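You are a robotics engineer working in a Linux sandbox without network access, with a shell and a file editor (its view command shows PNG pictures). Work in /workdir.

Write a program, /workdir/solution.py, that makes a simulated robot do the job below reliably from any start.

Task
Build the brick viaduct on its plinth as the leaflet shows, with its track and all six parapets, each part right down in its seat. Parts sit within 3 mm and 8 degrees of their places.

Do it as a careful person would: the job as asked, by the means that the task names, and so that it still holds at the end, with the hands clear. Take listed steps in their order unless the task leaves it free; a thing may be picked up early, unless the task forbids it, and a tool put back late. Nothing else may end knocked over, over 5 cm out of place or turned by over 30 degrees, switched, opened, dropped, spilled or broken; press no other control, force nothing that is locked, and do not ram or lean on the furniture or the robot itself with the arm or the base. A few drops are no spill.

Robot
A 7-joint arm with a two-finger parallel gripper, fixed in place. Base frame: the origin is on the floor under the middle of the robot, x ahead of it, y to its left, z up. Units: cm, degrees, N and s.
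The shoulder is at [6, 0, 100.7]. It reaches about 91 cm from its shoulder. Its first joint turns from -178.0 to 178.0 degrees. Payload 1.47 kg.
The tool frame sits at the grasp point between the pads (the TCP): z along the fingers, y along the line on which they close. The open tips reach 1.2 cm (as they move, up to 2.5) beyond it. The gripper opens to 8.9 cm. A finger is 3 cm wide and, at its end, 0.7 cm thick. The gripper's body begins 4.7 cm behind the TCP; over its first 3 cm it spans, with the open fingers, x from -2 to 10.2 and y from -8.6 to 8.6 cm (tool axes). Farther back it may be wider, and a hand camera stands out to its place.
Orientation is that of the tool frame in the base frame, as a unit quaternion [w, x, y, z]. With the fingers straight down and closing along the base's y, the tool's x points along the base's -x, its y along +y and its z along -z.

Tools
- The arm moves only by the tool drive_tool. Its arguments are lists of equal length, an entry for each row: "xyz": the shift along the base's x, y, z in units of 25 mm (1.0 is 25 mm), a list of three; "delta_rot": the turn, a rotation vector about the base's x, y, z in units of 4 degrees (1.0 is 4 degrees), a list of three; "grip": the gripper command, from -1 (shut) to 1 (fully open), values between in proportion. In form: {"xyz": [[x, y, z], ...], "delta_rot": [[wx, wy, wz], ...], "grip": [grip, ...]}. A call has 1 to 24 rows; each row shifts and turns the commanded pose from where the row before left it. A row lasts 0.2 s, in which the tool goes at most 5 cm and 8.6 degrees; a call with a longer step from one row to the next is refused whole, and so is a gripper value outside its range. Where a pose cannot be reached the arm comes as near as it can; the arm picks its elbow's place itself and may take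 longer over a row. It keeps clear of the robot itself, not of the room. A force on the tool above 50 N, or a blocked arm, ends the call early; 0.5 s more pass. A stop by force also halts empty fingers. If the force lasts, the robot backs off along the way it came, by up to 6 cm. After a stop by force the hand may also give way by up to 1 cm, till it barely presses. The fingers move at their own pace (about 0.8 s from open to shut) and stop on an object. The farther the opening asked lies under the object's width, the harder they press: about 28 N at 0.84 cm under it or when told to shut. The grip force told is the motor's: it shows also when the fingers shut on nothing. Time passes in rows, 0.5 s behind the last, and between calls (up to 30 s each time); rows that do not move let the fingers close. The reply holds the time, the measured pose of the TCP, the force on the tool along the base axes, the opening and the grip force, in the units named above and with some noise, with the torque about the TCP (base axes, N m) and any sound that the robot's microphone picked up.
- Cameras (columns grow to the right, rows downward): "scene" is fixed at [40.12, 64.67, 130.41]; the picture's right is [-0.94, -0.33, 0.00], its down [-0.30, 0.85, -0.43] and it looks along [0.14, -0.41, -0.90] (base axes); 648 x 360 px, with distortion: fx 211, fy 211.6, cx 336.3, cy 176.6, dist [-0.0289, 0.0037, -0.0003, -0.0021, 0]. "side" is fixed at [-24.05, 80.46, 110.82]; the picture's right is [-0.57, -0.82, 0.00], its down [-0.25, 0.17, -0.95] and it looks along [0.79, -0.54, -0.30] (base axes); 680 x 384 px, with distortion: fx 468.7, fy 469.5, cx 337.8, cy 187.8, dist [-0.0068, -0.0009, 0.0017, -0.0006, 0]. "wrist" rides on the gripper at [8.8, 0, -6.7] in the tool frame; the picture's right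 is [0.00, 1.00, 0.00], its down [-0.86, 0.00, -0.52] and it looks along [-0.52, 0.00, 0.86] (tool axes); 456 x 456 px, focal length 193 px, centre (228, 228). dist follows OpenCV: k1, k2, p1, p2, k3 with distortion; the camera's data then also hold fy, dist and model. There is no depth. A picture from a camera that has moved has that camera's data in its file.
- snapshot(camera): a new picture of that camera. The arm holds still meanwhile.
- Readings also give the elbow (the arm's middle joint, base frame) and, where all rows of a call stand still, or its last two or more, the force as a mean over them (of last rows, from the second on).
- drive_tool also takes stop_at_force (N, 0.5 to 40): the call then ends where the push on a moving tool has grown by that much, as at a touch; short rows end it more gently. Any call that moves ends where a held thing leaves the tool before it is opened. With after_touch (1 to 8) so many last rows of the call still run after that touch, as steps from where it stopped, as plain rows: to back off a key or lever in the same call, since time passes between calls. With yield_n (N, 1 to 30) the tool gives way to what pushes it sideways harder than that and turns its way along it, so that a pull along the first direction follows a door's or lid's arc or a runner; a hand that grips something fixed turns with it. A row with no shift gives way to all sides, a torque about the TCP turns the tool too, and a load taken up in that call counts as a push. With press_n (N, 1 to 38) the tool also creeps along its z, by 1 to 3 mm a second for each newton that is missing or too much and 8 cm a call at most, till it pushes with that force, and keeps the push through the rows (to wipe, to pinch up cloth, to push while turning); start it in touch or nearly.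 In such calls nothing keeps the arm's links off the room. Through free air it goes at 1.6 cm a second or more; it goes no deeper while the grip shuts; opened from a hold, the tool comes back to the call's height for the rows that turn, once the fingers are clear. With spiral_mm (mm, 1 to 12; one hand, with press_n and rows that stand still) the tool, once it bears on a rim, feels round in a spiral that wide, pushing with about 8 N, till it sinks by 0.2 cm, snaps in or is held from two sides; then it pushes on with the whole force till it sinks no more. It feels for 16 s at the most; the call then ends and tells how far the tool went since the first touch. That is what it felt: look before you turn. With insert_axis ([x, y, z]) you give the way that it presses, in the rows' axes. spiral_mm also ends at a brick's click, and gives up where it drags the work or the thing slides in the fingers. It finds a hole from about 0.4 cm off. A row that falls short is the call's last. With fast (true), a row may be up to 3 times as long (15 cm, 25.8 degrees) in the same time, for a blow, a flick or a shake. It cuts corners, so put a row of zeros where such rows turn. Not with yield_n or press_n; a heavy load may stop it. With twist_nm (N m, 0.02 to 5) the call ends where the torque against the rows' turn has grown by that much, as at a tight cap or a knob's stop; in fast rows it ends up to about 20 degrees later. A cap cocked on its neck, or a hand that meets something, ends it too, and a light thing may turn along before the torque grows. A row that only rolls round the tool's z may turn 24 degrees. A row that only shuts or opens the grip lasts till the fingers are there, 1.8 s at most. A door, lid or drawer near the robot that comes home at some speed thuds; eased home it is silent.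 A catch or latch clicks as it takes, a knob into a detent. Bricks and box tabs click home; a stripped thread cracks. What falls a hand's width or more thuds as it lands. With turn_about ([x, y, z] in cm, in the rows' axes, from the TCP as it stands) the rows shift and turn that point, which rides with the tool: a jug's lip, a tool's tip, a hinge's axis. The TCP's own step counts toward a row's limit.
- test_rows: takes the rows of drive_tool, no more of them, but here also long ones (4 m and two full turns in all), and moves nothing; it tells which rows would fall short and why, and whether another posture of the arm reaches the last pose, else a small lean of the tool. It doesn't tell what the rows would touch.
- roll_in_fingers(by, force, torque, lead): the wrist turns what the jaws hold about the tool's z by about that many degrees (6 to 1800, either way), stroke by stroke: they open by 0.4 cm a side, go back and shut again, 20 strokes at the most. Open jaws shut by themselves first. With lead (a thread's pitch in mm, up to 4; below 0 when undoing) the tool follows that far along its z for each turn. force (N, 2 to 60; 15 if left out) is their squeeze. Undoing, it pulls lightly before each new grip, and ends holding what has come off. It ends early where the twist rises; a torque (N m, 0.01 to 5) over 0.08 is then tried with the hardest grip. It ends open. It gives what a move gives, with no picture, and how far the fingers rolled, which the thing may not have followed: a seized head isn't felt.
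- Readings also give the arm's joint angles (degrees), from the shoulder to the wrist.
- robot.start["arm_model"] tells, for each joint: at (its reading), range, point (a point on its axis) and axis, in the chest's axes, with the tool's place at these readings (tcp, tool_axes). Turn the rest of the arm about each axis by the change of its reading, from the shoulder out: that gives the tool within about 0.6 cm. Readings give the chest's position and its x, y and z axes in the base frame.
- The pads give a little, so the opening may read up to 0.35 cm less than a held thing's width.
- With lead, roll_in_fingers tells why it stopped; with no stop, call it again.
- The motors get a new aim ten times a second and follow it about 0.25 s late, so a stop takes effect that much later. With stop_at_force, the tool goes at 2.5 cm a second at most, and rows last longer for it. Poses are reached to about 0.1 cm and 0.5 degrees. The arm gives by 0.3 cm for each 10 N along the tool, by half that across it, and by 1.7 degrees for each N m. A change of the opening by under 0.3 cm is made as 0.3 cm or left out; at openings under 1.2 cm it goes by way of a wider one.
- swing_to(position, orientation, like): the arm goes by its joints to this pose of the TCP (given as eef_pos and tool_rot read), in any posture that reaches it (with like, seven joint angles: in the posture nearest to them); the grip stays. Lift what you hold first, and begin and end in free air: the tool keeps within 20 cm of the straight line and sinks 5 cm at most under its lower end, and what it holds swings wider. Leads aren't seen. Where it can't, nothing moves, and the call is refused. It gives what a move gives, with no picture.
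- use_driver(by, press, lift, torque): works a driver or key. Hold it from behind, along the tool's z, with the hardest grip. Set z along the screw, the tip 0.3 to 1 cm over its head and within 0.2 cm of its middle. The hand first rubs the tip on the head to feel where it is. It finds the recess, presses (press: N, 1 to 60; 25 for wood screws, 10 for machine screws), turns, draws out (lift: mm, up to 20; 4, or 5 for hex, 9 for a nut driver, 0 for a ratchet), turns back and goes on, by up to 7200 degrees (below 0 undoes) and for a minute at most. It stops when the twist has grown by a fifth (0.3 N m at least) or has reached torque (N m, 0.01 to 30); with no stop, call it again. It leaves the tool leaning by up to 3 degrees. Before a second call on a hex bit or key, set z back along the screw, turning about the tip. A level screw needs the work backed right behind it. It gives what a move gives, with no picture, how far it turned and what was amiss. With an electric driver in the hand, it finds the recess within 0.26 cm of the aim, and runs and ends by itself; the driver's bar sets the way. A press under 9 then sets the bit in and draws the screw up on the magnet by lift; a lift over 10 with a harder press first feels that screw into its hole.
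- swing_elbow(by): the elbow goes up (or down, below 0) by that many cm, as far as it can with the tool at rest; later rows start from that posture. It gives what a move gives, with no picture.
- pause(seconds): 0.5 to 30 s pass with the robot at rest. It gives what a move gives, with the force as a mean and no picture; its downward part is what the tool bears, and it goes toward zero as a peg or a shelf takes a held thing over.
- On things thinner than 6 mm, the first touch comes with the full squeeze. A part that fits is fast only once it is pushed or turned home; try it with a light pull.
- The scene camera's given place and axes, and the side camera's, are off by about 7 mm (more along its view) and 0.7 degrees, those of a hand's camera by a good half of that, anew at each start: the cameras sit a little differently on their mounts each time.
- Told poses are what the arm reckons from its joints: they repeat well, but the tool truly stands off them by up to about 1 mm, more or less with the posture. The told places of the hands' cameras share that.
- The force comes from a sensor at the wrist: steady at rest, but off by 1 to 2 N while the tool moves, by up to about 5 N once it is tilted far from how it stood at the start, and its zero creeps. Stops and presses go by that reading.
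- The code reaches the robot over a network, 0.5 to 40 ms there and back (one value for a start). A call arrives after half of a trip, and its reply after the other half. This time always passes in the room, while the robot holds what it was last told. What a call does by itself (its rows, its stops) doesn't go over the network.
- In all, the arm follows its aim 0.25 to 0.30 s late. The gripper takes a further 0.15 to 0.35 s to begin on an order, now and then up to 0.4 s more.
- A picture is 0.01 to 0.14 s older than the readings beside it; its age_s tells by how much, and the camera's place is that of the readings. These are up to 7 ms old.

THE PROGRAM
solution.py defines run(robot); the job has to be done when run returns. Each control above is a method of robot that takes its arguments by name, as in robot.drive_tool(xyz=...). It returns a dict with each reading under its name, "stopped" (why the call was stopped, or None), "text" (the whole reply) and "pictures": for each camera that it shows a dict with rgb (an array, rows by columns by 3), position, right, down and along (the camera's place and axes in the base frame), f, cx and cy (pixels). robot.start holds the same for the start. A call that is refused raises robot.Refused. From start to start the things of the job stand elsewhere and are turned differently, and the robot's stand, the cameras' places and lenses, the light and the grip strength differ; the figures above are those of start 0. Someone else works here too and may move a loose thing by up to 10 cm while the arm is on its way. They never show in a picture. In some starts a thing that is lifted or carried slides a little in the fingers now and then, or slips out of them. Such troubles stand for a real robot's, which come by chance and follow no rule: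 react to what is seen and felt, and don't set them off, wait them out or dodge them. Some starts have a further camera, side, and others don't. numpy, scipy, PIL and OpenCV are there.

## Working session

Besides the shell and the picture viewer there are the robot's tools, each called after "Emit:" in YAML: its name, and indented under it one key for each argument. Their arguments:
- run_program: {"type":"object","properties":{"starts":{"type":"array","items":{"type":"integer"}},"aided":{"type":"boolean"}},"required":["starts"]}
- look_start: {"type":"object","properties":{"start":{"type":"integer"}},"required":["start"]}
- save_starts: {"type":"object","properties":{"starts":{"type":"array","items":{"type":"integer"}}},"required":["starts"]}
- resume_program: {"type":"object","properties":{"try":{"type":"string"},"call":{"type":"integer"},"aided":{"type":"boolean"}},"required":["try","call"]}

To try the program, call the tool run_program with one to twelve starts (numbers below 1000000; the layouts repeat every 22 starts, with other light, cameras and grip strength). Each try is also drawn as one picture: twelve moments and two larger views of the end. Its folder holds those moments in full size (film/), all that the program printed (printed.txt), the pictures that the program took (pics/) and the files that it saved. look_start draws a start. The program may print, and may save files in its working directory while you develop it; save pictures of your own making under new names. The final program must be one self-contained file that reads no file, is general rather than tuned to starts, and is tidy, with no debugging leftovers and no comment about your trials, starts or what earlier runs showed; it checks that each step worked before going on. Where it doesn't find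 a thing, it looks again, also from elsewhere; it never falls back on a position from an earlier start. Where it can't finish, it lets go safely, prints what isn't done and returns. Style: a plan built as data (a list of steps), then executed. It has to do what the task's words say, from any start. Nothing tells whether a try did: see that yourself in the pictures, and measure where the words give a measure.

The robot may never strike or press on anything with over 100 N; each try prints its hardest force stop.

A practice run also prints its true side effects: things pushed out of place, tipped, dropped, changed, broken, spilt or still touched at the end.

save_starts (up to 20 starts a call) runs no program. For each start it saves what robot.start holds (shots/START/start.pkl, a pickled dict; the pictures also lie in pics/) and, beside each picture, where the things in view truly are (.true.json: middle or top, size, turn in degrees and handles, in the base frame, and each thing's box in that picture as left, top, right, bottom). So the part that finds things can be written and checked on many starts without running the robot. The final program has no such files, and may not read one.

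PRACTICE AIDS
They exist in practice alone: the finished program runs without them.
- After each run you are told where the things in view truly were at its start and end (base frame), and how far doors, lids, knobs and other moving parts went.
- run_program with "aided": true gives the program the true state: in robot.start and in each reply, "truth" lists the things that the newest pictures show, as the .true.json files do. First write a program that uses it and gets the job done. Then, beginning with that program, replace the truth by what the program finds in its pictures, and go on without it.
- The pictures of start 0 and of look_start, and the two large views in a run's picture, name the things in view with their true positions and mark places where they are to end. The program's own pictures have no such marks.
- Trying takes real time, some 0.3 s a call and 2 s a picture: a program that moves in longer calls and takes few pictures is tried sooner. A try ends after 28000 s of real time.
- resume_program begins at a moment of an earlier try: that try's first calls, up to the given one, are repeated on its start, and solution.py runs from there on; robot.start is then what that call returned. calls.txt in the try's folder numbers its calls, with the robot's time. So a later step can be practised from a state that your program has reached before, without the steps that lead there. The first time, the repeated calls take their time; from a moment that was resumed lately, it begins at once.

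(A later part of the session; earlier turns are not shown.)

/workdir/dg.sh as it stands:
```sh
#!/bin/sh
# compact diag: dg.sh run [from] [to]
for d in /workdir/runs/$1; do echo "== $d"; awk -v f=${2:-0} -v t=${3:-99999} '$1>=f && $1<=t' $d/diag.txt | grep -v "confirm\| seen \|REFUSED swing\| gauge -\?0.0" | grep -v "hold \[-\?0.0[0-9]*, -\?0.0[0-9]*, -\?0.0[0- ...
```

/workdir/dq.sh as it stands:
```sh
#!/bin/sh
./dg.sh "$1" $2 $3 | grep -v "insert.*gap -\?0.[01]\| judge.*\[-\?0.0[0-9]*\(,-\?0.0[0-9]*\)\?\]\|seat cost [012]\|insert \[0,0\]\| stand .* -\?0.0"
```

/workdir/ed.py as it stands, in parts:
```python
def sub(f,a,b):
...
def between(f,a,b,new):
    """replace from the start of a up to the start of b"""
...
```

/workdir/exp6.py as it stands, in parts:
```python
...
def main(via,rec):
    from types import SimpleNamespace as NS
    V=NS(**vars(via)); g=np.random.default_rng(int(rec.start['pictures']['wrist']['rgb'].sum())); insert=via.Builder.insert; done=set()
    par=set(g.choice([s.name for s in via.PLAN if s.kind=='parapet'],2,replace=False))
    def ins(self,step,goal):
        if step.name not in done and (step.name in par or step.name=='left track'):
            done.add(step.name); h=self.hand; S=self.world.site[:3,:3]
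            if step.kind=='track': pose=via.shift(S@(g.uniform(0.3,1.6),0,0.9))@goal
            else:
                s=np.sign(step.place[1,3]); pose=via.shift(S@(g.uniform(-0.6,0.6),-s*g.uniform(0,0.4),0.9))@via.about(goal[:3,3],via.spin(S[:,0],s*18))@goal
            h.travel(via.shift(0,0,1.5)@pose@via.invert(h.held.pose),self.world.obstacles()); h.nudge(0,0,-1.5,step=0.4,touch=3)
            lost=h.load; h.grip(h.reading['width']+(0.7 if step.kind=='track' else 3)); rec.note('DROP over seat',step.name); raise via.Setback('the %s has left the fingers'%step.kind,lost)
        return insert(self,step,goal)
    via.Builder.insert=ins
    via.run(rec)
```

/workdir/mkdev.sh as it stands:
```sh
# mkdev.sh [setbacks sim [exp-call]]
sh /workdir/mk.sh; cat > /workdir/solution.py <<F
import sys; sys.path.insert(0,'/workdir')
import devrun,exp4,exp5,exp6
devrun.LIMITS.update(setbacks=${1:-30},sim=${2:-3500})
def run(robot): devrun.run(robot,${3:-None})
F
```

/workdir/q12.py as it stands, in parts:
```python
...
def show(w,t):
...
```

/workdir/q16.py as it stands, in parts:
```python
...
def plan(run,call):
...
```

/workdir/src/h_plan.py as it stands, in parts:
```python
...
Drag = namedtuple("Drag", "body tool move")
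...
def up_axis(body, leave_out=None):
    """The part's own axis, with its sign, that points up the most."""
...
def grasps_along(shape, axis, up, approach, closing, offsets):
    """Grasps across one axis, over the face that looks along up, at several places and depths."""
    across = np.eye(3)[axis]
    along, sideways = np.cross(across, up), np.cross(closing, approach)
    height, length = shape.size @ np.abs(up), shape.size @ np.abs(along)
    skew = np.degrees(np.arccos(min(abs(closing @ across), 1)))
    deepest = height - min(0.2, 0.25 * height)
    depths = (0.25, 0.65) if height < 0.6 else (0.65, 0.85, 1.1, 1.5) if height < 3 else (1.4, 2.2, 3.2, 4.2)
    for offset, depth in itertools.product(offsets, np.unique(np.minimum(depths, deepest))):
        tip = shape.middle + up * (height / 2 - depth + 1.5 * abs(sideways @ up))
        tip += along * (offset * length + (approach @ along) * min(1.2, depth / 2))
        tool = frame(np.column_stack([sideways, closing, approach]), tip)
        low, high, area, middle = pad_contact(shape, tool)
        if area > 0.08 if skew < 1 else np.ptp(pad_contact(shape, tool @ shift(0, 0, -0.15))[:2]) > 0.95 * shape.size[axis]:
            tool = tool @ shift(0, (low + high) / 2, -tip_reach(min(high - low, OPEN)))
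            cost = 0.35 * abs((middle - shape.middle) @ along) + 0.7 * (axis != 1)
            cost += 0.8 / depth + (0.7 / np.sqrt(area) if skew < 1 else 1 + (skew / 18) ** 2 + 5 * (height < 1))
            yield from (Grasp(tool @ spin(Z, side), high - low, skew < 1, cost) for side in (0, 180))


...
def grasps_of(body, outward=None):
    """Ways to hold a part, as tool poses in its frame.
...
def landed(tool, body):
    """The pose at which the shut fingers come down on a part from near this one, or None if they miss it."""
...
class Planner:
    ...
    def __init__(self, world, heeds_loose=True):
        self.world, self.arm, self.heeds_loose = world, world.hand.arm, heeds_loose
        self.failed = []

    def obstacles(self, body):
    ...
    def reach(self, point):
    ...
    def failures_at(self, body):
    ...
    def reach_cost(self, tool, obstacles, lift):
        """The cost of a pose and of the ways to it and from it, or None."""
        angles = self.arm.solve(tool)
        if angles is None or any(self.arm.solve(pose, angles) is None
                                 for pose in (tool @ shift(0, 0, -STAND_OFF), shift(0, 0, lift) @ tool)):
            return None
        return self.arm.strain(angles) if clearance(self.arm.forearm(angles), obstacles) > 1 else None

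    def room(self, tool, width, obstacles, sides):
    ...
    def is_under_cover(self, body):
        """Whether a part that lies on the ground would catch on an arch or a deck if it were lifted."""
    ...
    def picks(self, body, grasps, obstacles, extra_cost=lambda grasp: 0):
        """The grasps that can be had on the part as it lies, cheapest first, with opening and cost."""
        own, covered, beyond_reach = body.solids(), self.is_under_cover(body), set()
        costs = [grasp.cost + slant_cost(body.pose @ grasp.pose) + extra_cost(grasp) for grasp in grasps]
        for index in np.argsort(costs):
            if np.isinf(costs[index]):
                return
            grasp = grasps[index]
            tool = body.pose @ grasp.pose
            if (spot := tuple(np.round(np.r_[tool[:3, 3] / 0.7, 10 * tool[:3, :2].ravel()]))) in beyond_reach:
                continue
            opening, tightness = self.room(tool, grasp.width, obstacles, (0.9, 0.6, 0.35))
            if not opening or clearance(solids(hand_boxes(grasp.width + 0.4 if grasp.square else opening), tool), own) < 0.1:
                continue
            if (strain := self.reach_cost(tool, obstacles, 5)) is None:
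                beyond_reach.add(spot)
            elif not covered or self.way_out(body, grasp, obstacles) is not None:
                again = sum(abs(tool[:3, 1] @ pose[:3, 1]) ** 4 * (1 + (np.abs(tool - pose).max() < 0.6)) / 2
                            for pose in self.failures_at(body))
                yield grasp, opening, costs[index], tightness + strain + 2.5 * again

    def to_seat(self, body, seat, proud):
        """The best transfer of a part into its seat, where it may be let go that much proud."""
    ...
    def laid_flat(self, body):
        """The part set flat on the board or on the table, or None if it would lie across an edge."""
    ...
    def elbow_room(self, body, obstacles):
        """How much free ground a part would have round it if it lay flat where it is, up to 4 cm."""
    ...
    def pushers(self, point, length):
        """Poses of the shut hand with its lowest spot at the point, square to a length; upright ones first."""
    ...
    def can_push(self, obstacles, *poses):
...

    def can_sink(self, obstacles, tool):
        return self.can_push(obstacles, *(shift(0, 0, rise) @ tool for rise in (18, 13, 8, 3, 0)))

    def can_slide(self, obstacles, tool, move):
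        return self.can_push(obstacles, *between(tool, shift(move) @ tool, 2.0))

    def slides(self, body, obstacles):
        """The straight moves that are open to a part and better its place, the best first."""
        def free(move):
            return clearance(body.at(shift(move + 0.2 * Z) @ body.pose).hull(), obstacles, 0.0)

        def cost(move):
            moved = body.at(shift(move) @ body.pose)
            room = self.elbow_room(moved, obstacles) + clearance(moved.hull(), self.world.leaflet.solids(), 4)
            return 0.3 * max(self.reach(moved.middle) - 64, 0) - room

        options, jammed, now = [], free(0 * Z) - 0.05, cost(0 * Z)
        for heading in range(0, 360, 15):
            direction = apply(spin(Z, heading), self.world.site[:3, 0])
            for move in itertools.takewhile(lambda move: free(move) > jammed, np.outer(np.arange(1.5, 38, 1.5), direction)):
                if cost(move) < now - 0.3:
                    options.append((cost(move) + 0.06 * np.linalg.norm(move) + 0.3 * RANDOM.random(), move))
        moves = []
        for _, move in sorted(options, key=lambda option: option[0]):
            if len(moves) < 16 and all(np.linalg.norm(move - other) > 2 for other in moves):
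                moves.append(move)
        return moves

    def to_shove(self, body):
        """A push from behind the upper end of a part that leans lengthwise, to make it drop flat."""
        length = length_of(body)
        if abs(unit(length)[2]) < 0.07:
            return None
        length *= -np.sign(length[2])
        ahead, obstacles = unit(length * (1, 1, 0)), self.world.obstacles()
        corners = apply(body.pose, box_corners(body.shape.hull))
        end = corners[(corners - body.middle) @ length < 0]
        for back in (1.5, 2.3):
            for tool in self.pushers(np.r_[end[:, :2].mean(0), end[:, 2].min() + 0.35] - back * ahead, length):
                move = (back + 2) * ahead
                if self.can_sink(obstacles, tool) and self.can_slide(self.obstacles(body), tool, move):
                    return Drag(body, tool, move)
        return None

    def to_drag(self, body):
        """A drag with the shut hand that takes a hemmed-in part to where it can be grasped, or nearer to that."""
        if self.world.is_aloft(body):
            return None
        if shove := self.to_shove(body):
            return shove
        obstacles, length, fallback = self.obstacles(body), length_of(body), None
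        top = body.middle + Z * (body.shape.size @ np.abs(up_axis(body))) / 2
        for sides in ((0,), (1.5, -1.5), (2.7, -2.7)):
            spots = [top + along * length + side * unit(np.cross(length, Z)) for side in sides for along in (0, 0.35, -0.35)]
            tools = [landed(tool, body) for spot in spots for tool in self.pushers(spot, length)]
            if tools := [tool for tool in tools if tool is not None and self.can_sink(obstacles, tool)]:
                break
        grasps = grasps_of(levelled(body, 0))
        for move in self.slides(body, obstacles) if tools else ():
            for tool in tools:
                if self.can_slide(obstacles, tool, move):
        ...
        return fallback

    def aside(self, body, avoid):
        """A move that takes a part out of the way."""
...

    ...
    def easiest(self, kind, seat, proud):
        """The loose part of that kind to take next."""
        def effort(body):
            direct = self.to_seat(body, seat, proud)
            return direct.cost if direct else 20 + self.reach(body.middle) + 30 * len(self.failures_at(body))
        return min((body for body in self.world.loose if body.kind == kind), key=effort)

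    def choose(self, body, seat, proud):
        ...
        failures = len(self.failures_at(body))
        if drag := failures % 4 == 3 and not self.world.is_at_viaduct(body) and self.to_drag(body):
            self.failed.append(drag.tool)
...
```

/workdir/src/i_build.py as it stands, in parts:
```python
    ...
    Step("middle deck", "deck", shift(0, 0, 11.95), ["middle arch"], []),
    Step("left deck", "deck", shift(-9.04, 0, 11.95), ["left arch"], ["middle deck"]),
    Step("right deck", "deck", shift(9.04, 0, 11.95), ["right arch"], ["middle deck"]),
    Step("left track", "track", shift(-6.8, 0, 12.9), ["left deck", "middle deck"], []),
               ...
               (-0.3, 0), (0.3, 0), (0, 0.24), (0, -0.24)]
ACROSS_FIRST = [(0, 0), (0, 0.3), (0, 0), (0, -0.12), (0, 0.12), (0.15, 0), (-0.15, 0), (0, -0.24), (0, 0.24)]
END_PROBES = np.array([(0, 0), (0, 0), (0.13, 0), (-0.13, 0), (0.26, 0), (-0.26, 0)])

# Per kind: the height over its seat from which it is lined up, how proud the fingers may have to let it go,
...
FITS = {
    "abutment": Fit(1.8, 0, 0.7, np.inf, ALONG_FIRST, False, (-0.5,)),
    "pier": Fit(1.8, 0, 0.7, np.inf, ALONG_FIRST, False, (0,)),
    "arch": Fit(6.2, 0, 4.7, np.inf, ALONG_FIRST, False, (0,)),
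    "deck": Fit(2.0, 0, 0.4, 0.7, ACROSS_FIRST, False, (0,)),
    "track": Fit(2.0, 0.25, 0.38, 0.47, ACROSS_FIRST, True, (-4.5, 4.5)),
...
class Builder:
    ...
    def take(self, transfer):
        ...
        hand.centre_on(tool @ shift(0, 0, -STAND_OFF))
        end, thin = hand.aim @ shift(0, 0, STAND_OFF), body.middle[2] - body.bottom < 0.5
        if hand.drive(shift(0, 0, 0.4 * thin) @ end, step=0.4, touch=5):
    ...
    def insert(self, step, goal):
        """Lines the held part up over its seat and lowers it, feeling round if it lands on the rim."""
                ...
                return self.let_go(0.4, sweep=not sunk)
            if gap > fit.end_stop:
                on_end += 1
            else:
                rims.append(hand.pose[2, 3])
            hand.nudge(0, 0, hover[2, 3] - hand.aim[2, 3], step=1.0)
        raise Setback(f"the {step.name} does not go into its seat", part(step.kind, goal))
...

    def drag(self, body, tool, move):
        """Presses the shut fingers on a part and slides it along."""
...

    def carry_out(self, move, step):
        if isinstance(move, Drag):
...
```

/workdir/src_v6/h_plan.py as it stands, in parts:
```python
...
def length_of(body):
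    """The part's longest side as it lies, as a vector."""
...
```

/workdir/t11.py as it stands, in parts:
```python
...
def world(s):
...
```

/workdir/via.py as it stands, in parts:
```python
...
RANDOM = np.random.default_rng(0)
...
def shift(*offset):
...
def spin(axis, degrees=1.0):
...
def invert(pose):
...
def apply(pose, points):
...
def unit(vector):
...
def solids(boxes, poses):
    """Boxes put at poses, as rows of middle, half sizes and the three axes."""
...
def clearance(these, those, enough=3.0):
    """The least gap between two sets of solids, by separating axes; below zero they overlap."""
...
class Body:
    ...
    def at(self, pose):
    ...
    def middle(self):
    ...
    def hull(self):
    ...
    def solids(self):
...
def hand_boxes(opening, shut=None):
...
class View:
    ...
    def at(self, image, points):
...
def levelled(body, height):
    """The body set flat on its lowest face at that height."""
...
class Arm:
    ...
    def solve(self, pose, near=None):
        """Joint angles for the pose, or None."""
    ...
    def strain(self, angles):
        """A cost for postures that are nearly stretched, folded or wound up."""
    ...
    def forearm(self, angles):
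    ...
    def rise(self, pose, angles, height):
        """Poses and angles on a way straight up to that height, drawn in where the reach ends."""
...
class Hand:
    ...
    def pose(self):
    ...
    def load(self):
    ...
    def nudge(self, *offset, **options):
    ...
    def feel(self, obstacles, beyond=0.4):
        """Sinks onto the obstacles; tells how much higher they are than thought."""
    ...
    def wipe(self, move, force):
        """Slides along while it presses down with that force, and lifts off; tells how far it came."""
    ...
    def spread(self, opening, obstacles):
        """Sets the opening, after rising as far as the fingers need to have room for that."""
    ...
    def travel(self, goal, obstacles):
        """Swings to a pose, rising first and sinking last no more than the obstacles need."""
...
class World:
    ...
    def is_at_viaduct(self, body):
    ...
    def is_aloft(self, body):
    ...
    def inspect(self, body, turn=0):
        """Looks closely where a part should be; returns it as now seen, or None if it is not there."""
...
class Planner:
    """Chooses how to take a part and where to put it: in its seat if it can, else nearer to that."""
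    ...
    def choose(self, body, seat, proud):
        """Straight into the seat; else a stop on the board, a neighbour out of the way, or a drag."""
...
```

```bash
cd /workdir && python - <<'E'
from ed import *
sub('h_plan.py','''    depths = (0.25, 0.65) if height < 0.6 else (0.65, 0.85, 1.1, 1.5) if height < 3 else (1.4, 2.2, 3.2, 4.2)
''','''    depths = (0.65, 0.85, 1.1, 1.5) if height < 3 else (1.4, 2.2, 3.2, 4.2)
''')
sub('h_plan.py','''        return self.arm.strain(angles) if clearance(self.arm.forearm(angles), obstacles) > 1 else None
''','''        top = self.arm.rise(tool, angles, max(tool[2, 3], self.world.site[2, 3] + 18) + 6)[-1][0]
        if clearance(self.arm.forearm(angles), obstacles) < 1 or clearance(solids(hand_boxes(3), top), obstacles) < 2:
            return None
        return self.arm.strain(angles)
''')
sub('h_plan.py','''        own, covered, beyond_reach = body.solids(), self.is_under_cover(body), set()
''','''        own, covered, beyond_reach = body.solids(), self.is_under_cover(body), set()
        may_graze = body.kind == "parapet" and self.world.is_aloft(body)
''')
sub('h_plan.py','''            if not opening or clearance(solids(hand_boxes(grasp.width + 0.4''','''            if not opening and may_graze and grasp.square:
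                opening, tightness = self.room(shift(0, 0, 0.2) @ tool, grasp.width, obstacles, (0.6, 0.35))[0], 2.0
            if not opening or clearance(solids(hand_boxes(grasp.width + 0.4''')
sub('h_plan.py','''        def effort(body):
            direct = self.to_seat(body, seat, proud)
''','''        def effort(body):
            if self.world.is_aloft(body) and len(self.failures_at(body)) < 10:
                return 0
            direct = self.to_seat(body, seat, proud)
''')
between('h_plan.py','    def to_drag(','    def aside(',
'''    def budges(self, body, obstacles):
        """The short moves that are open to a part on top of the viaduct; one toward the deck's edge comes first."""
        x, y, _ = apply(invert(self.world.site), body.middle)
        along, outward = self.world.site[:3, 0], self.world.site[:3, 1] * np.sign(y)
        lines = [np.outer((0.45, 0.9, 1.35)[:1 + 2 * (abs(y) < 1.2)], outward), np.outer((0.45, 0.9, 1.35), -outward)]
        lines += [np.outer(np.arange(1.5, 11 - sign * x, 1.5), sign * along) for sign in (1, -1)]
        return [move for line in lines for move in self.free_moves(body, line, obstacles)]

    def to_drag(self, body):
        """A drag with the shut hand that takes a hemmed-in part to where it can be grasped, or nearer to that."""
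        aloft = self.world.is_aloft(body)
        if aloft and body.kind != "parapet":
            return None
        if not aloft and (shove := self.to_shove(body)):
            return shove
        obstacles, length, fallback = self.obstacles(body), length_of(body), None
        top = body.middle + Z * (body.shape.size @ np.abs(up_axis(body))) / 2
        for sides in ((0,), (1.5, -1.5), (2.7, -2.7)):
            spots = [top + along * length + side * unit(np.cross(length, Z))
                     for side in sides for along in (0, 0.35, -0.35)]
            tools = [landed(tool, body) for spot in spots for tool in self.pushers(spot, length)]
            if tools := [tool for tool in tools if tool is not None and self.can_sink(obstacles, tool)]:
                break
        grasps = grasps_of(body if aloft else levelled(body, 0))
        for move in (self.budges if aloft else self.slides)(body, obstacles) if tools else ():
            moved = body.at(shift(move) @ body.pose)
            if (tool := next((tool for tool in tools if self.can_slide(obstacles, tool, move)), None)) is not None:
                if any(self.picks(moved if aloft else self.laid_flat(moved), grasps, obstacles)):
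                    return Drag(body, tool, move)
                fallback = fallback or Drag(body, tool, move)
        return fallback

''')
between('h_plan.py','    def slides(','    def to_shove(',
'''    @staticmethod
    def free_moves(body, line, obstacles):
        """The moves along a line, up to the first that takes the part into something."""
        def gap(move):
            return clearance(body.at(shift(move + 0.2 * Z) @ body.pose).hull(), obstacles, 0.0)

        jammed = gap(0 * Z) - 0.05
        return itertools.takewhile(lambda move: gap(move) > jammed, line)

    def slides(self, body, obstacles):
        """The straight moves that are open to a part and better its place, the best first."""
        def cost(move):
            moved = body.at(shift(move) @ body.pose)
            room = self.elbow_room(moved, obstacles) + clearance(moved.hull(), self.world.leaflet.solids(), 4)
            return 0.3 * max(self.reach(moved.middle) - 64, 0) - room

        options, now = [], cost(0 * Z)
        for heading in range(0, 360, 15):
            direction = apply(spin(Z, heading), self.world.site[:3, 0])
            for move in self.free_moves(body, np.outer(np.arange(1.5, 38, 1.5), direction), obstacles):
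                if cost(move) < now - 0.3:
                    options.append((cost(move) + 0.06 * np.linalg.norm(move) + 0.3 * RANDOM.random(), move))
        moves = []
        for _, move in sorted(options, key=lambda option: option[0]):
            if len(moves) < 16 and all(np.linalg.norm(move - other) > 2 for other in moves):
                moves.append(move)
        return moves

''')
sub('h_plan.py','''        if drag := failures % 4 == 3 and not self.world.is_at_viaduct(body) and self.to_drag(body):''',
'''        may_drag = not self.world.is_at_viaduct(body) or (self.world.is_aloft(body) and abs(body.pose[2, 2]) < 0.5)
        if drag := failures % 4 == 3 and may_drag and self.to_drag(body):''')
sub('i_build.py','shift(-9.04, 0, 11.95)','shift(-9.01, 0, 11.95)')
sub('i_build.py','shift(9.04, 0, 11.95)','shift(9.01, 0, 11.95)')
sub('i_build.py','''ACROSS_FIRST = [(0, 0), (0, 0.3), (0, 0), (0, -0.12), (0, 0.12), (0.15, 0), (-0.15, 0), (0, -0.24), (0, 0.24)]
END_PROBES = np.array([(0, 0), (0, 0), (0.13, 0), (-0.13, 0), (0.26, 0), (-0.26, 0)])
''','''ACROSS_FIRST = [(0, 0), (0, 0.3), (0, 0), (0, -0.12), (0, 0.12), (-0.1, 0), (0.1, 0), (-0.1, -0.12), (0.1, 0.12),
                (-0.1, 0.12), (0.1, -0.12), (-0.2, 0), (0.2, 0), (0, -0.24), (0, 0.24)]
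END_PROBES = np.array([(0, 0), (0, 0), (0.12, 0), (-0.12, 0), (0.24, 0), (-0.24, 0), (0.36, 0), (-0.36, 0)])
''')
sub('i_build.py','''            if gap > fit.end_stop:
                on_end += 1
            else:
                rims.append(hand.pose[2, 3])
''','''            if gap < fit.end_stop:
                rims.append(hand.pose[2, 3])
            elif rims:
                rims.append(-np.inf)
            else:
                on_end += 1
''')
sub('i_build.py','body.middle[2] - body.bottom < 0.5','body.middle[2] - body.bottom < 0.58')
E
sh mk.sh; time python q16.py 031_start6 916 935 952 969 1005 1152; python q16.py 031_start201 537 706 717 866;  python q16.py 031_start122 398 418 584; python q16.py 031_start17 580 818 853
```

```text
near right parapet ['par(8.46,-1.51,13.60 y-2 t74)']
 -> par(8.46,-1.51,13.60 y-2 t74) -> par(-33.00,-7.00,4.39 y30 t90) cost 9.4 w1.7 o2.9 t25 sq1
near right parapet ['par(8.49,-1.61,13.65 y-2 t74)']
 -> par(8.49,-1.61,13.65 y-2 t74) -> par(-33.00,-7.00,4.39 y30 t90) cost 9.6 w1.7 o2.9 t24 sq1
near middle parapet ['par(8.52,-1.69,13.58 y-1 t105)', 'par(-0.10,-4.72,2.49 y4 t90)']
 -> par(8.52,-1.69,13.58 y-1 t105) -> par(-33.00,-7.00,4.39 y-150 t90) cost 9.6 w1.7 o2.9 t24 sq1
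near middle parapet ['par(-0.10,-4.72,2.49 y4 t90)', 'par(8.46,-2.21,13.45 y-1 t89)']
 -> par(8.46,-2.21,13.45 y-1 t89) drag [-0.  -0.4] t0
near middle parapet ['par(-0.10,-4.72,2.49 y4 t90)', 'par(8.45,-2.22,13.39 y-0 t87)']
 -> par(8.45,-2.22,13.39 y-0 t87) drag [-0.  -0.4] t0
near middle parapet ['par(-0.10,-4.80,2.47 y4 t72)']
 -> par(-0.10,-4.80,2.47 y4 t72) drag [-20.3  -5.4] t38
far left parapet ['par(-9.62,1.45,13.79 y2 t77)']
 -> par(-9.62,1.45,13.79 y2 t77) -> par(-36.00,5.50,4.39 y90 t90) cost 8.1 w1.7 o3.5 t24 sq1
near right parapet ['par(-11.42,1.14,13.99 y0 t81)']
 -> par(-11.42,1.14,13.99 y0 t81) drag [-0.  -0.5] t0
near right parapet ['par(-11.39,1.16,14.11 y-0 t106)']
 -> par(-11.39,1.16,14.11 y-0 t106) drag [-0.  -0.5] t0
near right parapet ['par(-11.38,1.17,13.98 y1 t100)']
 -> par(-11.38,1.17,13.98 y1 t100) drag [-0.  -0.5] t0
far left parapet ['par(-9.27,1.82,13.68 y2 t82)']
 -> par(-9.27,1.82,13.68 y2 t82) -> par(-33.00,0.50,4.39 y120 t90) cost 9.6 w1.7 o2.9 t21 sq1
far left parapet ['par(-9.30,1.65,13.62 y2 t76)']
 -> par(-9.30,1.65,13.62 y2 t76) -> par(-33.00,0.50,4.39 y90 t90) cost 9.7 w1.7 o2.9 t24 sq1
near left parapet ['par(-9.43,-1.66,13.65 y-2 t75)']
 -> par(-9.43,-1.66,13.65 y-2 t75) -> par(-36.00,-14.50,4.39 y-120 t90) cost 9.1 w1.7 o3.5 t34 sq1
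near left parapet ['par(-9.53,-1.56,13.63 y-1 t76)']
 -> par(-9.53,-1.56,13.63 y-1 t76) -> par(-36.00,-4.50,4.39 y-30 t90) cost 9.5 w1.7 o2.9 t24 sq1
near right parapet ['par(9.42,-1.61,13.62 y1 t75)']
 -> par(9.42,-1.61,13.62 y1 t75) -> par(-36.00,-4.50,4.39 y30 t90) cost 9.4 w1.7 o2.9 t25 sq1
near right parapet ['par(9.49,-1.50,13.68 y2 t77)']
 -> par(9.49,-1.50,13.68 y2 t77) -> par(-36.00,-4.50,4.39 y30 t90) cost 9.3 w1.7 o2.9 t24 sq1
real	0m25.111s
user	0m24.506s
sys	0m0.134s
```

```bash
cd /workdir && cat > q27.py <<'E'
from q16 import *
w,b,step=plan('031_start6',1152); P=Planner(w); d=P.choose(b,w.site@step.place,0); print(show(w,d))
A=w.hand.arm; O=w.obstacles()
for g in (d.tool,shift(0,0,3)@d.tool):
  a=A.solve(g); print(a.round(), (invert(w.site)@g)[:3].round(2).tolist())
  for p,q in A.rise(g,a,g[2,3]+30): print((invert(w.site)@p)[:3,3].round(1),q.round(),round(clearance(solids(hand_boxes(0),p),O),2))
E
python q27.py
```

```text
par(-0.10,-4.80,2.47 y4 t72) drag [-20.3  -5.4] t38
[ 34.  18.   0. 149. -21. -26. -83.] [[-1.0, -0.05, -0.04, 3.02], [-0.06, 0.79, 0.61, -5.49], [0.0, 0.62, -0.79, 5.17]]
[ 3.  -5.5  5.2] [ 34.  18.   0. 149. -21. -26. -83.] 0.0
[ 3.  -5.5  8.2] [ 32.  12.   0. 149. -29. -21. -75.] 0.65
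[ 3.  -5.5 11.2] [ 28.   7.   0. 146. -53. -15. -54.] 0.84
[ 3.  -5.5 14.2] [  28.    7.    0.  128. -124.  -15.   19.] 0.47
[ 3.  -5.5 17.2] [  32.    6.    0.  121. -148.  -20.   46.] 2.33
[ 3.  -5.5 20.2] [  33.    4.    0.  117. -157.  -24.   57.] 3.0
[ 3.  -5.5 23.2] [  35.    3.    0.  113. -162.  -29.   63.] 3.0
[ 3.  -5.5 26.2] [  35.    2.    0.  109. -165.  -33.   67.] 3.0
[ 3.  -5.5 29.2] [  36.    1.    0.  104. -167.  -38.   70.] 3.0
[ 3.  -5.5 32.2] [  36.    1.    0.   99. -169.  -43.   72.] 3.0
[ 3.  -5.5 35.2] [  36.    2.    0.   94. -170.  -48.   74.] 3.0
[ 48.  12.   0. 131. 130.   1. 140.] [[-1.0, -0.05, -0.04, 3.02], [-0.06, 0.79, 0.61, -5.49], [0.0, 0.62, -0.79, 8.17]]
[ 3.  -5.5  8.2] [ 48.  12.   0. 131. 130.   1. 140.] 0.65
[ 3.  -5.5 11.2] [ 50.   7.   0. 135. 107.  -1. 164.] 0.84
```

```bash
cd /workdir && python - <<'E'
from ed import *
sub('h_plan.py','''    def can_sink(self, obstacles, tool):
        return self.can_push(obstacles, *(shift(0, 0, rise) @ tool for rise in (18, 13, 8, 3, 0)))
''','''    def can_sink(self, obstacles, tool):
        return (not any(np.abs(tool - pose).max() < 0.3 for pose in self.unreached)
                and self.can_push(obstacles, *(shift(0, 0, rise) @ tool for rise in (18, 13, 8, 3, 0))))
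''')
sub('h_plan.py','''        self.failed = []
''','''        self.failed, self.unreached = [], []
''')
between('i_build.py','    def drag(','    def carry_out(',
'''    def set_fingers_down(self, tool):
        """Brings the shut fingers down at a pose till they touch; tells how much higher than thought that was."""
        hand, obstacles = self.hand, self.world.obstacles()
        hand.spread(0, obstacles)
        self.planner.unreached.append(tool)
        hand.travel(shift(0, 0, 3) @ tool, obstacles)
        self.planner.unreached.pop()
        return hand.feel(obstacles, beyond=1.0)

    def drag(self, body, tool, move):
        """Presses the shut fingers on a part and slides it along."""
        hand, world = self.hand, self.world
        if np.isfinite(self.set_fingers_down(tool)):
            hand.nudge(0, 0, -0.1)
            world.loose.remove(body)
            body = body.at(shift(hand.wipe(move, 4)) @ body.pose)
            world.loose.append(body)
        world.inspect(body)

    def push(self, body, tool, move):
        """Sets the shut fingers down behind a part and pushes it along, just clear of the ground."""
        hand = self.hand
        self.planner.failed.append(body.pose)
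        if abs(self.set_fingers_down(tool)) < 0.25:
            hand.nudge(0, 0, 0.25)
            hand.nudge(move, step=0.2, touch=4)
            hand.nudge(-0.4 * unit(move))
        hand.nudge(0, 0, 3)
        self.world.inspect(body)

''')
E
sed -i "s/if step.name not in done and (step.name in par or step.name=='left track'):/if step.name not in done and step.name in par:/; s/if s.kind=='parapet'\],2,replace/if s.kind=='parapet'],3,replace/" exp6.py; sh mkdev.sh 24 2800 exp6.main; python q16.py 031_start6 1152; python - <<'E'
import sys; sys.path.insert(0,'/workdir')
from q16 import *
import glob,time
# planning regression: first plans of some normal runs
for run in ('026_start0','026_start9','026_start17','026_start5'):
    plans=pickle.load(open(f'runs/{run}/states.pkl','rb'))[1]; t=time.time(); none=[]
    for c in plans:
        w,b,step=plan(run,c); m=Planner(w).choose(b,w.site@step.place,FITS[step.kind].proud)
        if m is None: none.append(c)
    print(run,len(plans),none,'%.0fs'%(time.time()-t))
E
```

```text
near middle parapet ['par(-0.10,-4.80,2.47 y4 t72)']
 -> par(-0.10,-4.80,2.47 y4 t72) drag [-20.3  -5.4] t38
026_start0 25 [] 38s
026_start9 30 [] 22s
026_start17 19 [] 14s
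026_start5 20 [] 22s
```

Emit:
run_program:
  starts: [201,17,122,6]
  aided: true

```text
start 201: the program ran to its end; ended at 1573 s after 1021 calls; force stops 0; side effects: none; picture: runs/032_start201/film.png
truly, at the start (base frame, cm): viaduct abutment middle [54.2, 14.2, 81.6], turned 30.0 degrees; viaduct pier middle [52.4, 1.9, 80.6], turned 13.0 degrees; viaduct track middle [34.0, -16.0, 76.3], turned -90.0 degrees; viaduct abutment middle [34.6, 29.5, 76.5], turned 30.0 degrees; viaduct pier middle [53.9, 8.1, 80.6], turned -94.0 degrees; viaduct track middle [34.0, -33.0, 76.3], turned -90.0 degrees; viaduct arch middle [51.4, -50.9, 77.6], turned -174.0 degrees; deck slab middle [31.3, 15.8, 75.8], turned -94.0 degrees; parapet wall middle [32.5, -50.1, 76.4], turned -90.0 degrees; parapet wall middle [33.8, -69.5, 74.8], turned -22.0 degrees; viaduct arch middle [56.0, -61.5, 77.6], turned -90.0 degrees; deck slab middle [35.5, 6.0, 75.8], turned 0.0 degrees; parapet wall middle [36.5, -50.1, 76.4], turned -90.0 degrees; parapet wall middle [36.5, -61.9, 76.4], turned -90.0 degrees; viaduct arch middle [47.4, -61.5, 77.6], turned 69.0 degrees; deck slab middle [37.5, -2.7, 75.8], turned -2.0 degrees
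truly, at the end (base frame, cm): viaduct abutment middle [49.5, -10.0, 83.0], turned -90.0 degrees; viaduct pier middle [49.5, -29.0, 82.0], turned 90.0 degrees; viaduct track middle [49.6, -31.3, 88.5], turned -90.0 degrees; viaduct abutment middle [49.5, -39.0, 83.0], turned 90.0 degrees; viaduct pier middle [49.5, -20.0, 82.0], turned -90.0 degrees; viaduct track middle [49.6, -17.7, 88.5], turned -90.0 degrees; viaduct arch middle [49.5, -15.5, 85.2], turned -89.0 degrees; deck slab middle [49.6, -33.5, 87.8], turned -90.0 degrees; parapet wall middle [51.9, -24.5, 88.8], turned -90.0 degrees; parapet wall middle [47.3, -24.5, 88.8], turned -90.0 degrees; viaduct arch middle [49.6, -33.5, 85.2], turned -90.0 degrees; deck slab middle [49.6, -15.5, 87.8], turned 90.0 degrees; parapet wall middle [51.9, -15.5, 88.8], turned -90.0 degrees; parapet wall middle [47.3, -33.6, 88.8], turned -90.0 degrees; viaduct arch middle [49.6, -24.5, 85.2], turned 90.0 degrees; deck slab middle [49.5, -24.5, 87.8], turned -90.0 degrees
the parapet has left the fingers
the fingers missed the parapet
the parapet has left the fingers
the parapet has left the fingers
the near middle parapet is not right in its seat
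the fingers missed the parapet
calls 1021 sim 1573 real 1509 cpu 179

start 17: the program ran to its end; ended at 2805 s after 1620 calls; force stops 1, the hardest at 68 N; side effects: none; picture: runs/032_start17/film.png
truly, at the start (base frame, cm): viaduct abutment middle [25.0, 62.3, 81.6], turned -143.0 degrees; viaduct pier middle [23.6, 54.3, 80.6], turned 37.0 degrees; viaduct track middle [31.8, 23.3, 76.3], turned -45.0 degrees; viaduct abutment middle [31.5, 45.8, 81.6], turned -97.0 degrees; viaduct pier middle [19.1, 50.6, 80.6], turned -29.0 degrees; viaduct track middle [43.8, 11.3, 76.3], turned -45.0 degrees; viaduct arch middle [71.4, 14.8, 77.6], turned -45.0 degrees; deck slab middle [6.7, 43.9, 75.8], turned -33.0 degrees; parapet wall middle [71.9, -0.5, 76.2], turned 48.0 degrees; parapet wall middle [63.2, -10.2, 76.4], turned -45.0 degrees; viaduct arch middle [86.3, 3.9, 77.0], turned -51.0 degrees; deck slab middle [14.3, 36.1, 75.8], turned -147.0 degrees; parapet wall middle [57.7, 1.0, 76.4], turned -45.0 degrees; parapet wall middle [66.0, -7.4, 76.4], turned -45.0 degrees; viaduct arch middle [78.9, -4.9, 77.0], turned 159.0 degrees; deck slab middle [23.3, 33.9, 75.8], turned 45.0 degrees
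truly, at the end (base frame, cm): viaduct abutment middle [59.1, 18.1, 83.0], turned 135.0 degrees; viaduct pier middle [45.7, 31.5, 82.0], turned -45.0 degrees; viaduct track middle [53.7, 23.5, 88.5], turned -45.0 degrees; viaduct abutment middle [38.6, 38.6, 83.0], turned -45.0 degrees; viaduct pier middle [52.0, 25.1, 82.0], turned -45.0 degrees; viaduct track middle [44.1, 33.1, 88.5], turned -45.0 degrees; viaduct arch middle [42.5, 34.7, 85.2], turned -45.0 degrees; deck slab middle [48.9, 28.2, 87.8], turned -45.0 degrees; parapet wall middle [45.9, 25.7, 77.7], turned 137.0 degrees; parapet wall middle [50.6, 29.9, 88.8], turned -45.0 degrees; viaduct arch middle [55.2, 21.9, 85.2], turned 135.0 degrees; deck slab middle [42.5, 34.7, 87.8], turned 135.0 degrees; parapet wall middle [44.1, 36.3, 88.8], turned -45.0 degrees; parapet wall middle [56.9, 23.5, 88.8], turned -45.0 degrees; viaduct arch middle [48.9, 28.3, 85.2], turned 135.0 degrees; deck slab middle [55.2, 21.9, 87.8], turned 135.0 degrees
the abutment has left the fingers
the abutment has left the fingers
the parapet has left the fingers
the parapet has left the fingers
the parapet has left the fingers
the hand fell short
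CAP
calls 1621 sim 2805 real 2406 cpu 362

start 122: the program ran to its end; ended at 1613 s after 1000 calls; force stops 0; side effects: none; picture: runs/032_start122/film.png
truly, at the start (base frame, cm): viaduct abutment middle [39.0, 37.9, 81.6], turned -54.0 degrees; viaduct pier middle [32.5, 44.7, 80.6], turned -137.0 degrees; viaduct track middle [38.9, 16.3, 76.3], turned -45.0 degrees; viaduct abutment middle [38.9, 47.4, 81.6], turned -45.0 degrees; viaduct pier middle [45.5, 43.2, 80.6], turned -140.0 degrees; viaduct track middle [50.9, 4.2, 76.3], turned -45.0 degrees; viaduct arch middle [78.5, 7.8, 77.6], turned -45.0 degrees; deck slab middle [28.8, 50.7, 75.8], turned -139.0 degrees; parapet wall middle [61.9, -8.9, 76.4], turned -45.0 degrees; parapet wall middle [70.3, -17.3, 76.4], turned -45.0 degrees; viaduct arch middle [84.2, -2.2, 77.6], turned 130.0 degrees; deck slab middle [24.4, 32.9, 75.8], turned 45.0 degrees; parapet wall middle [64.8, -6.1, 76.4], turned -45.0 degrees; parapet wall middle [84.0, -14.5, 74.3], turned 64.0 degrees; viaduct arch middle [71.5, 3.2, 77.6], turned 106.0 degrees; deck slab middle [30.4, 26.9, 75.8], turned 45.0 degrees
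truly, at the end (base frame, cm): viaduct abutment middle [66.1, 10.9, 83.0], turned 135.0 degrees; viaduct pier middle [59.1, 18.0, 82.0], turned 135.0 degrees; viaduct track middle [51.1, 26.0, 88.5], turned -46.0 degrees; viaduct abutment middle [45.6, 31.5, 83.0], turned -45.0 degrees; viaduct pier middle [52.7, 24.4, 82.0], turned 135.0 degrees; viaduct track middle [60.6, 16.4, 88.5], turned -45.0 degrees; viaduct arch middle [55.8, 21.2, 85.2], turned -45.0 degrees; deck slab middle [55.8, 21.2, 87.8], turned 135.0 degrees; parapet wall middle [54.2, 19.6, 88.8], turned 135.0 degrees; parapet wall middle [57.4, 22.9, 88.8], turned -45.0 degrees; viaduct arch middle [62.2, 14.8, 85.2], turned 135.0 degrees; deck slab middle [49.5, 27.6, 87.8], turned 135.0 degrees; parapet wall middle [51.2, 29.2, 88.8], turned -45.0 degrees; parapet wall middle [60.6, 13.2, 88.8], turned 135.0 degrees; viaduct arch middle [49.5, 27.6, 85.2], turned 135.0 degrees; deck slab middle [62.2, 14.8, 87.8], turned -45.0 degrees
the parapet has left the fingers
the parapet has left the fingers
the parapet has left the fingers
the parapet has left the fingers
the fingers missed the parapet
the fingers missed the parapet
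calls 1000 sim 1613 real 1459 cpu 146

start 6: the program ran to its end; ended at 1639 s after 1026 calls; force stops 1, the hardest at 50 N; side effects: none; picture: runs/032_start6/film.png
truly, at the start (base frame, cm): viaduct abutment middle [16.9, 52.4, 81.6], turned 138.0 degrees; viaduct pier middle [16.7, 68.2, 80.6], turned -12.0 degrees; viaduct track middle [28.3, 33.9, 76.3], turned -45.0 degrees; viaduct abutment middle [28.1, 62.4, 81.6], turned 31.0 degrees; viaduct pier middle [27.4, 51.5, 80.6], turned 104.0 degrees; viaduct track middle [40.3, 21.9, 76.3], turned -45.0 degrees; viaduct arch middle [67.9, 25.5, 77.6], turned -45.0 degrees; deck slab middle [6.3, 60.2, 75.8], turned 22.0 degrees; parapet wall middle [51.3, 8.8, 76.4], turned -45.0 degrees; parapet wall middle [59.7, 0.4, 76.4], turned -45.0 degrees; viaduct arch middle [79.8, 12.8, 77.6], turned 41.0 degrees; deck slab middle [9.3, 46.9, 75.8], turned 39.0 degrees; parapet wall middle [68.9, 10.1, 76.0], turned -142.0 degrees; parapet wall middle [66.3, 2.0, 76.0], turned -46.0 degrees; viaduct arch middle [61.6, 12.7, 77.6], turned -144.0 degrees; deck slab middle [19.8, 44.5, 75.8], turned 45.0 degrees
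truly, at the end (base frame, cm): viaduct abutment middle [55.5, 28.7, 83.0], turned 135.0 degrees; viaduct pier middle [42.1, 42.1, 82.0], turned -45.0 degrees; viaduct track middle [40.5, 43.8, 88.5], turned -45.0 degrees; viaduct abutment middle [35.0, 49.1, 83.0], turned -45.0 degrees; viaduct pier middle [48.5, 35.7, 82.0], turned 135.0 degrees; viaduct track middle [50.1, 34.3, 88.5], turned -45.0 degrees; viaduct arch middle [39.0, 45.3, 85.2], turned -45.0 degrees; deck slab middle [45.3, 39.0, 87.8], turned -45.0 degrees; parapet wall middle [40.6, 46.9, 88.8], turned -45.0 degrees; parapet wall middle [43.7, 37.4, 88.8], turned 135.0 degrees; viaduct arch middle [51.7, 32.6, 85.2], turned -45.0 degrees; deck slab middle [39.0, 45.3, 87.8], turned -45.0 degrees; parapet wall middle [53.4, 34.1, 88.8], turned 135.0 degrees; parapet wall middle [37.3, 43.7, 88.8], turned 135.0 degrees; viaduct arch middle [45.3, 38.9, 85.2], turned 135.0 degrees; deck slab middle [51.7, 32.6, 87.8], turned 135.0 degrees
the right deck does not go into its seat
the parapet has left the fingers
the fingers missed the parapet
the parapet has left the fingers
the parapet has left the fingers
the fingers missed the parapet
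calls 1026 sim 1639 real 1504 cpu 150
```

```bash
cd /workdir; grep -n "STOP" runs/032_start{17,6}/diag.txt | grep -v "left the tool" | cut -c1-200; for s in 17 6; do ./dq.sh 032_start$s 330 | grep -v " hold \| sight \|can be neither" | cut -c1-105 | head -70; done
```

```text
runs/032_start17/diag.txt:310: 849 1375 STOP stopped in row 4: the force on the tool passed its limit at 68 N (the readings are from after the stop); the commanded pose is now the measured one
runs/032_start6/diag.txt:290: 901 1422 STOP stopped in row 1: the force on the tool passed its limit at 50 N (the readings are from after the stop); the commanded pose is now the measured one
== /workdir/runs/032_start17
 417 684 P tra(-8.4,-15.48,1.08 y-0 t0) seat cost 3.2 w2.5 o4.3 t0>0 sq1
 486 794 DROP over seat far middle parapet
 486 794 !! the parapet has left the fingers
 588 950 DROP over seat near left parapet
 588 950 !! the parapet has left the fingers
 683 1099 DROP over seat near middle parapet
 683 1099 !! the parapet has left the fingers
 771 1232 insert [0,1] gap 0.48 seat [-0.01,0.16]
 797 1267 P par(-0.2,-4.17,2.49 y-1 t90) drag [-5.3,-5.3] t38
 845 1358 P par(-0.2,-3.91,2.49 y2 t90) drag [-1.6,-5.8] t18
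 849 1375 STOP stopped in row 4: the force on the tool passed its limit at 68 N (the readings are from af
 849 1375 !! the hand fell short
 876 1422 P par(0.0,-1.54,13.66 y0 t73) par(-36.00,-4.50,4.39 y30 t90) cost 9.4 w1.7 o2.9 t26>70 sq1
 883 1437 gauge 0.12
 885 1439 !! the fingers missed the parapet
 887 1441 STOP stopped in row 3: the held thing left the tool; the commanded pose is now the measured one
 896 1453 P par(0.1,-1.66,13.67 y-0 t73) par(-36.00,-4.50,4.39 y30 t90) cost 10.7 w1.7 o2.9 t26>70 sq1
 994 1604 P par(-0.2,-3.91,2.49 y2 t90) drag [1.6,-5.8] t38
1012 1638 P par(-0.2,-3.93,2.49 y2 t90) drag [-1.6,-5.8] t38
1029 1671 P par(-0.2,-3.93,2.49 y2 t90) drag [-1.6,-5.8] t38
1047 1706 P par(-0.2,-3.92,2.49 y2 t90) drag [1.6,-5.8] t38
1064 1738 P par(-0.3,-3.94,2.49 y2 t90) drag [-1.6,-5.8] t38
1081 1769 P par(-0.2,-3.93,2.49 y2 t90) drag [-23.2,-6.2] t38
1099 1805 P par(-0.2,-3.93,2.49 y2 t90) drag [-23.2,-6.2] t38
1117 1839 P par(-0.2,-3.92,2.49 y2 t90) drag [-1.6,-5.8] t38
1135 1874 P par(-0.3,-3.92,2.49 y2 t90) drag [-1.6,-5.8] t38
1153 1909 P par(-0.2,-3.93,2.49 y2 t90) drag [-1.6,-5.8] t38
1171 1944 P par(-0.3,-3.92,2.49 y2 t90) drag [-1.6,-5.8] t38
1189 1980 P par(-0.2,-3.93,2.49 y2 t90) drag [1.6,-5.8] t38
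1207 2014 P par(-0.2,-3.91,2.49 y2 t90) drag [0.0,-6.0] t38
1225 2050 P par(-0.2,-3.91,2.49 y2 t90) drag [1.6,-5.8] t38
1243 2085 P par(-0.2,-3.93,2.49 y2 t90) drag [-23.2,-6.2] t38
1260 2120 P par(-0.3,-3.93,2.49 y2 t90) drag [1.6,-5.8] t38
1278 2152 P par(-0.3,-3.92,2.49 y2 t90) drag [-1.6,-5.8] t38
1296 2185 P par(-0.2,-3.93,2.49 y2 t90) drag [-23.2,-6.2] t38
1314 2220 P par(-0.2,-3.92,2.49 y2 t90) drag [-23.2,-6.2] t38
1332 2256 P par(-0.3,-3.92,2.49 y2 t90) drag [1.6,-5.8] t38
1350 2289 P par(-0.2,-3.93,2.49 y2 t90) drag [-1.6,-5.8] t38
1367 2323 P par(-0.3,-3.91,2.49 y2 t90) drag [-1.6,-5.8] t38
1385 2355 P par(-0.2,-3.94,2.49 y2 t90) drag [-1.6,-5.8] t38
1402 2388 P par(-0.2,-3.91,2.49 y2 t90) drag [-1.6,-5.8] t38
1420 2423 P par(-0.2,-3.92,2.49 y2 t90) drag [-1.6,-5.8] t38
1438 2457 P par(-0.3,-3.91,2.49 y2 t90) drag [-1.6,-5.8] t38
1455 2490 P par(-0.2,-3.93,2.49 y2 t90) drag [1.6,-5.8] t38
1472 2522 P par(-0.2,-3.90,2.49 y2 t90) drag [-1.6,-5.8] t38
1489 2555 P par(-0.2,-3.92,2.49 y2 t90) drag [-1.6,-5.8] t38
1506 2588 P par(-0.3,-3.92,2.49 y2 t90) drag [-1.6,-5.8] t38
1523 2621 P par(-0.3,-3.92,2.49 y2 t90) drag [1.6,-5.8] t38
1540 2654 P par(-0.3,-3.93,2.49 y2 t90) drag [1.6,-5.8] t38
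1557 2688 P par(-0.2,-3.92,2.49 y2 t90) drag [-24.6,-6.6] t38
1575 2720 P par(-0.2,-3.92,2.49 y2 t90) drag [1.6,-5.8] t38
1609 2779 P par(-0.2,-3.93,2.49 y2 t90) drag [1.6,-5.8] t38
== /workdir/runs/032_start6
 485 736 DROP over seat far middle parapet
 485 736 !! the parapet has left the fingers
 496 752 P par(0.3,1.78,13.66 y-3 t78) par(-33.00,-7.00,4.39 y-150 t90) cost 8.0 w1.7 o3.5 t22>70 sq1
 504 769 !! the fingers missed the parapet
 515 791 P par(0.4,1.86,13.58 y2 t76) par(-33.00,-7.00,4.39 y-150 t90) cost 10.6 w1.7 o2.9 t24>70 sq1
 521 804 gauge 0.1
 614 956 DROP over seat far right parapet
 614 956 !! the parapet has left the fingers
 630 982 rub 0.43
 682 1068 DROP over seat near left parapet
 682 1068 !! the parapet has left the fingers
 693 1080 P par(-9.5,-1.51,13.68 y-2 t76) par(-27.00,-14.50,4.39 y90 t90) cost 8.3 w1.7 o3.5 t23>70 sq1
 765 1198 P par(-27.0,-14.48,4.39 y-35 t90) par(-27.00,-14.50,0.85 y150 t0) cost 5.6 w0.6 o2.4 t46>44 sq1
 830 1305 P par(-33.0,-6.96,4.39 y72 t90) par(-33.00,-14.50,4.39 y-33 t90) cost 11.5 w0.6 o2.4 t0>0 sq1
 857 1348 P par(-33.0,-14.38,4.39 y-83 t90) seat cost 6.4 w0.6 o2.4 t58>32 sq1
 893 1406 P par(45.3,-4.22,-0.91 y81 t90) par(-33.00,-7.00,4.39 y30 t90) cost 13.6 w1.9 o2.6 t32>59 sq0
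 901 1422 STOP stopped in row 1: the force on the tool passed its limit at 50 N (the readings are from af
 901 1422 !! the fingers missed the parapet
 911 1441 P par(46.4,-4.11,-0.91 y84 t90) par(-33.00,-7.00,4.39 y30 t90) cost 9.0 w1.7 o3.5 t20>70 sq1
 945 1500 P par(-33.0,-6.98,4.39 y-148 t90) par(-33.00,-14.50,4.39 y107 t90) cost 11.4 w0.6 o2.4 t0>0 sq1
 971 1546 P par(-33.0,-14.58,4.39 y63 t90) seat cost 6.4 w0.6 o2.4 t58>32 sq1
1026 1639 !! the viaduct is built
```

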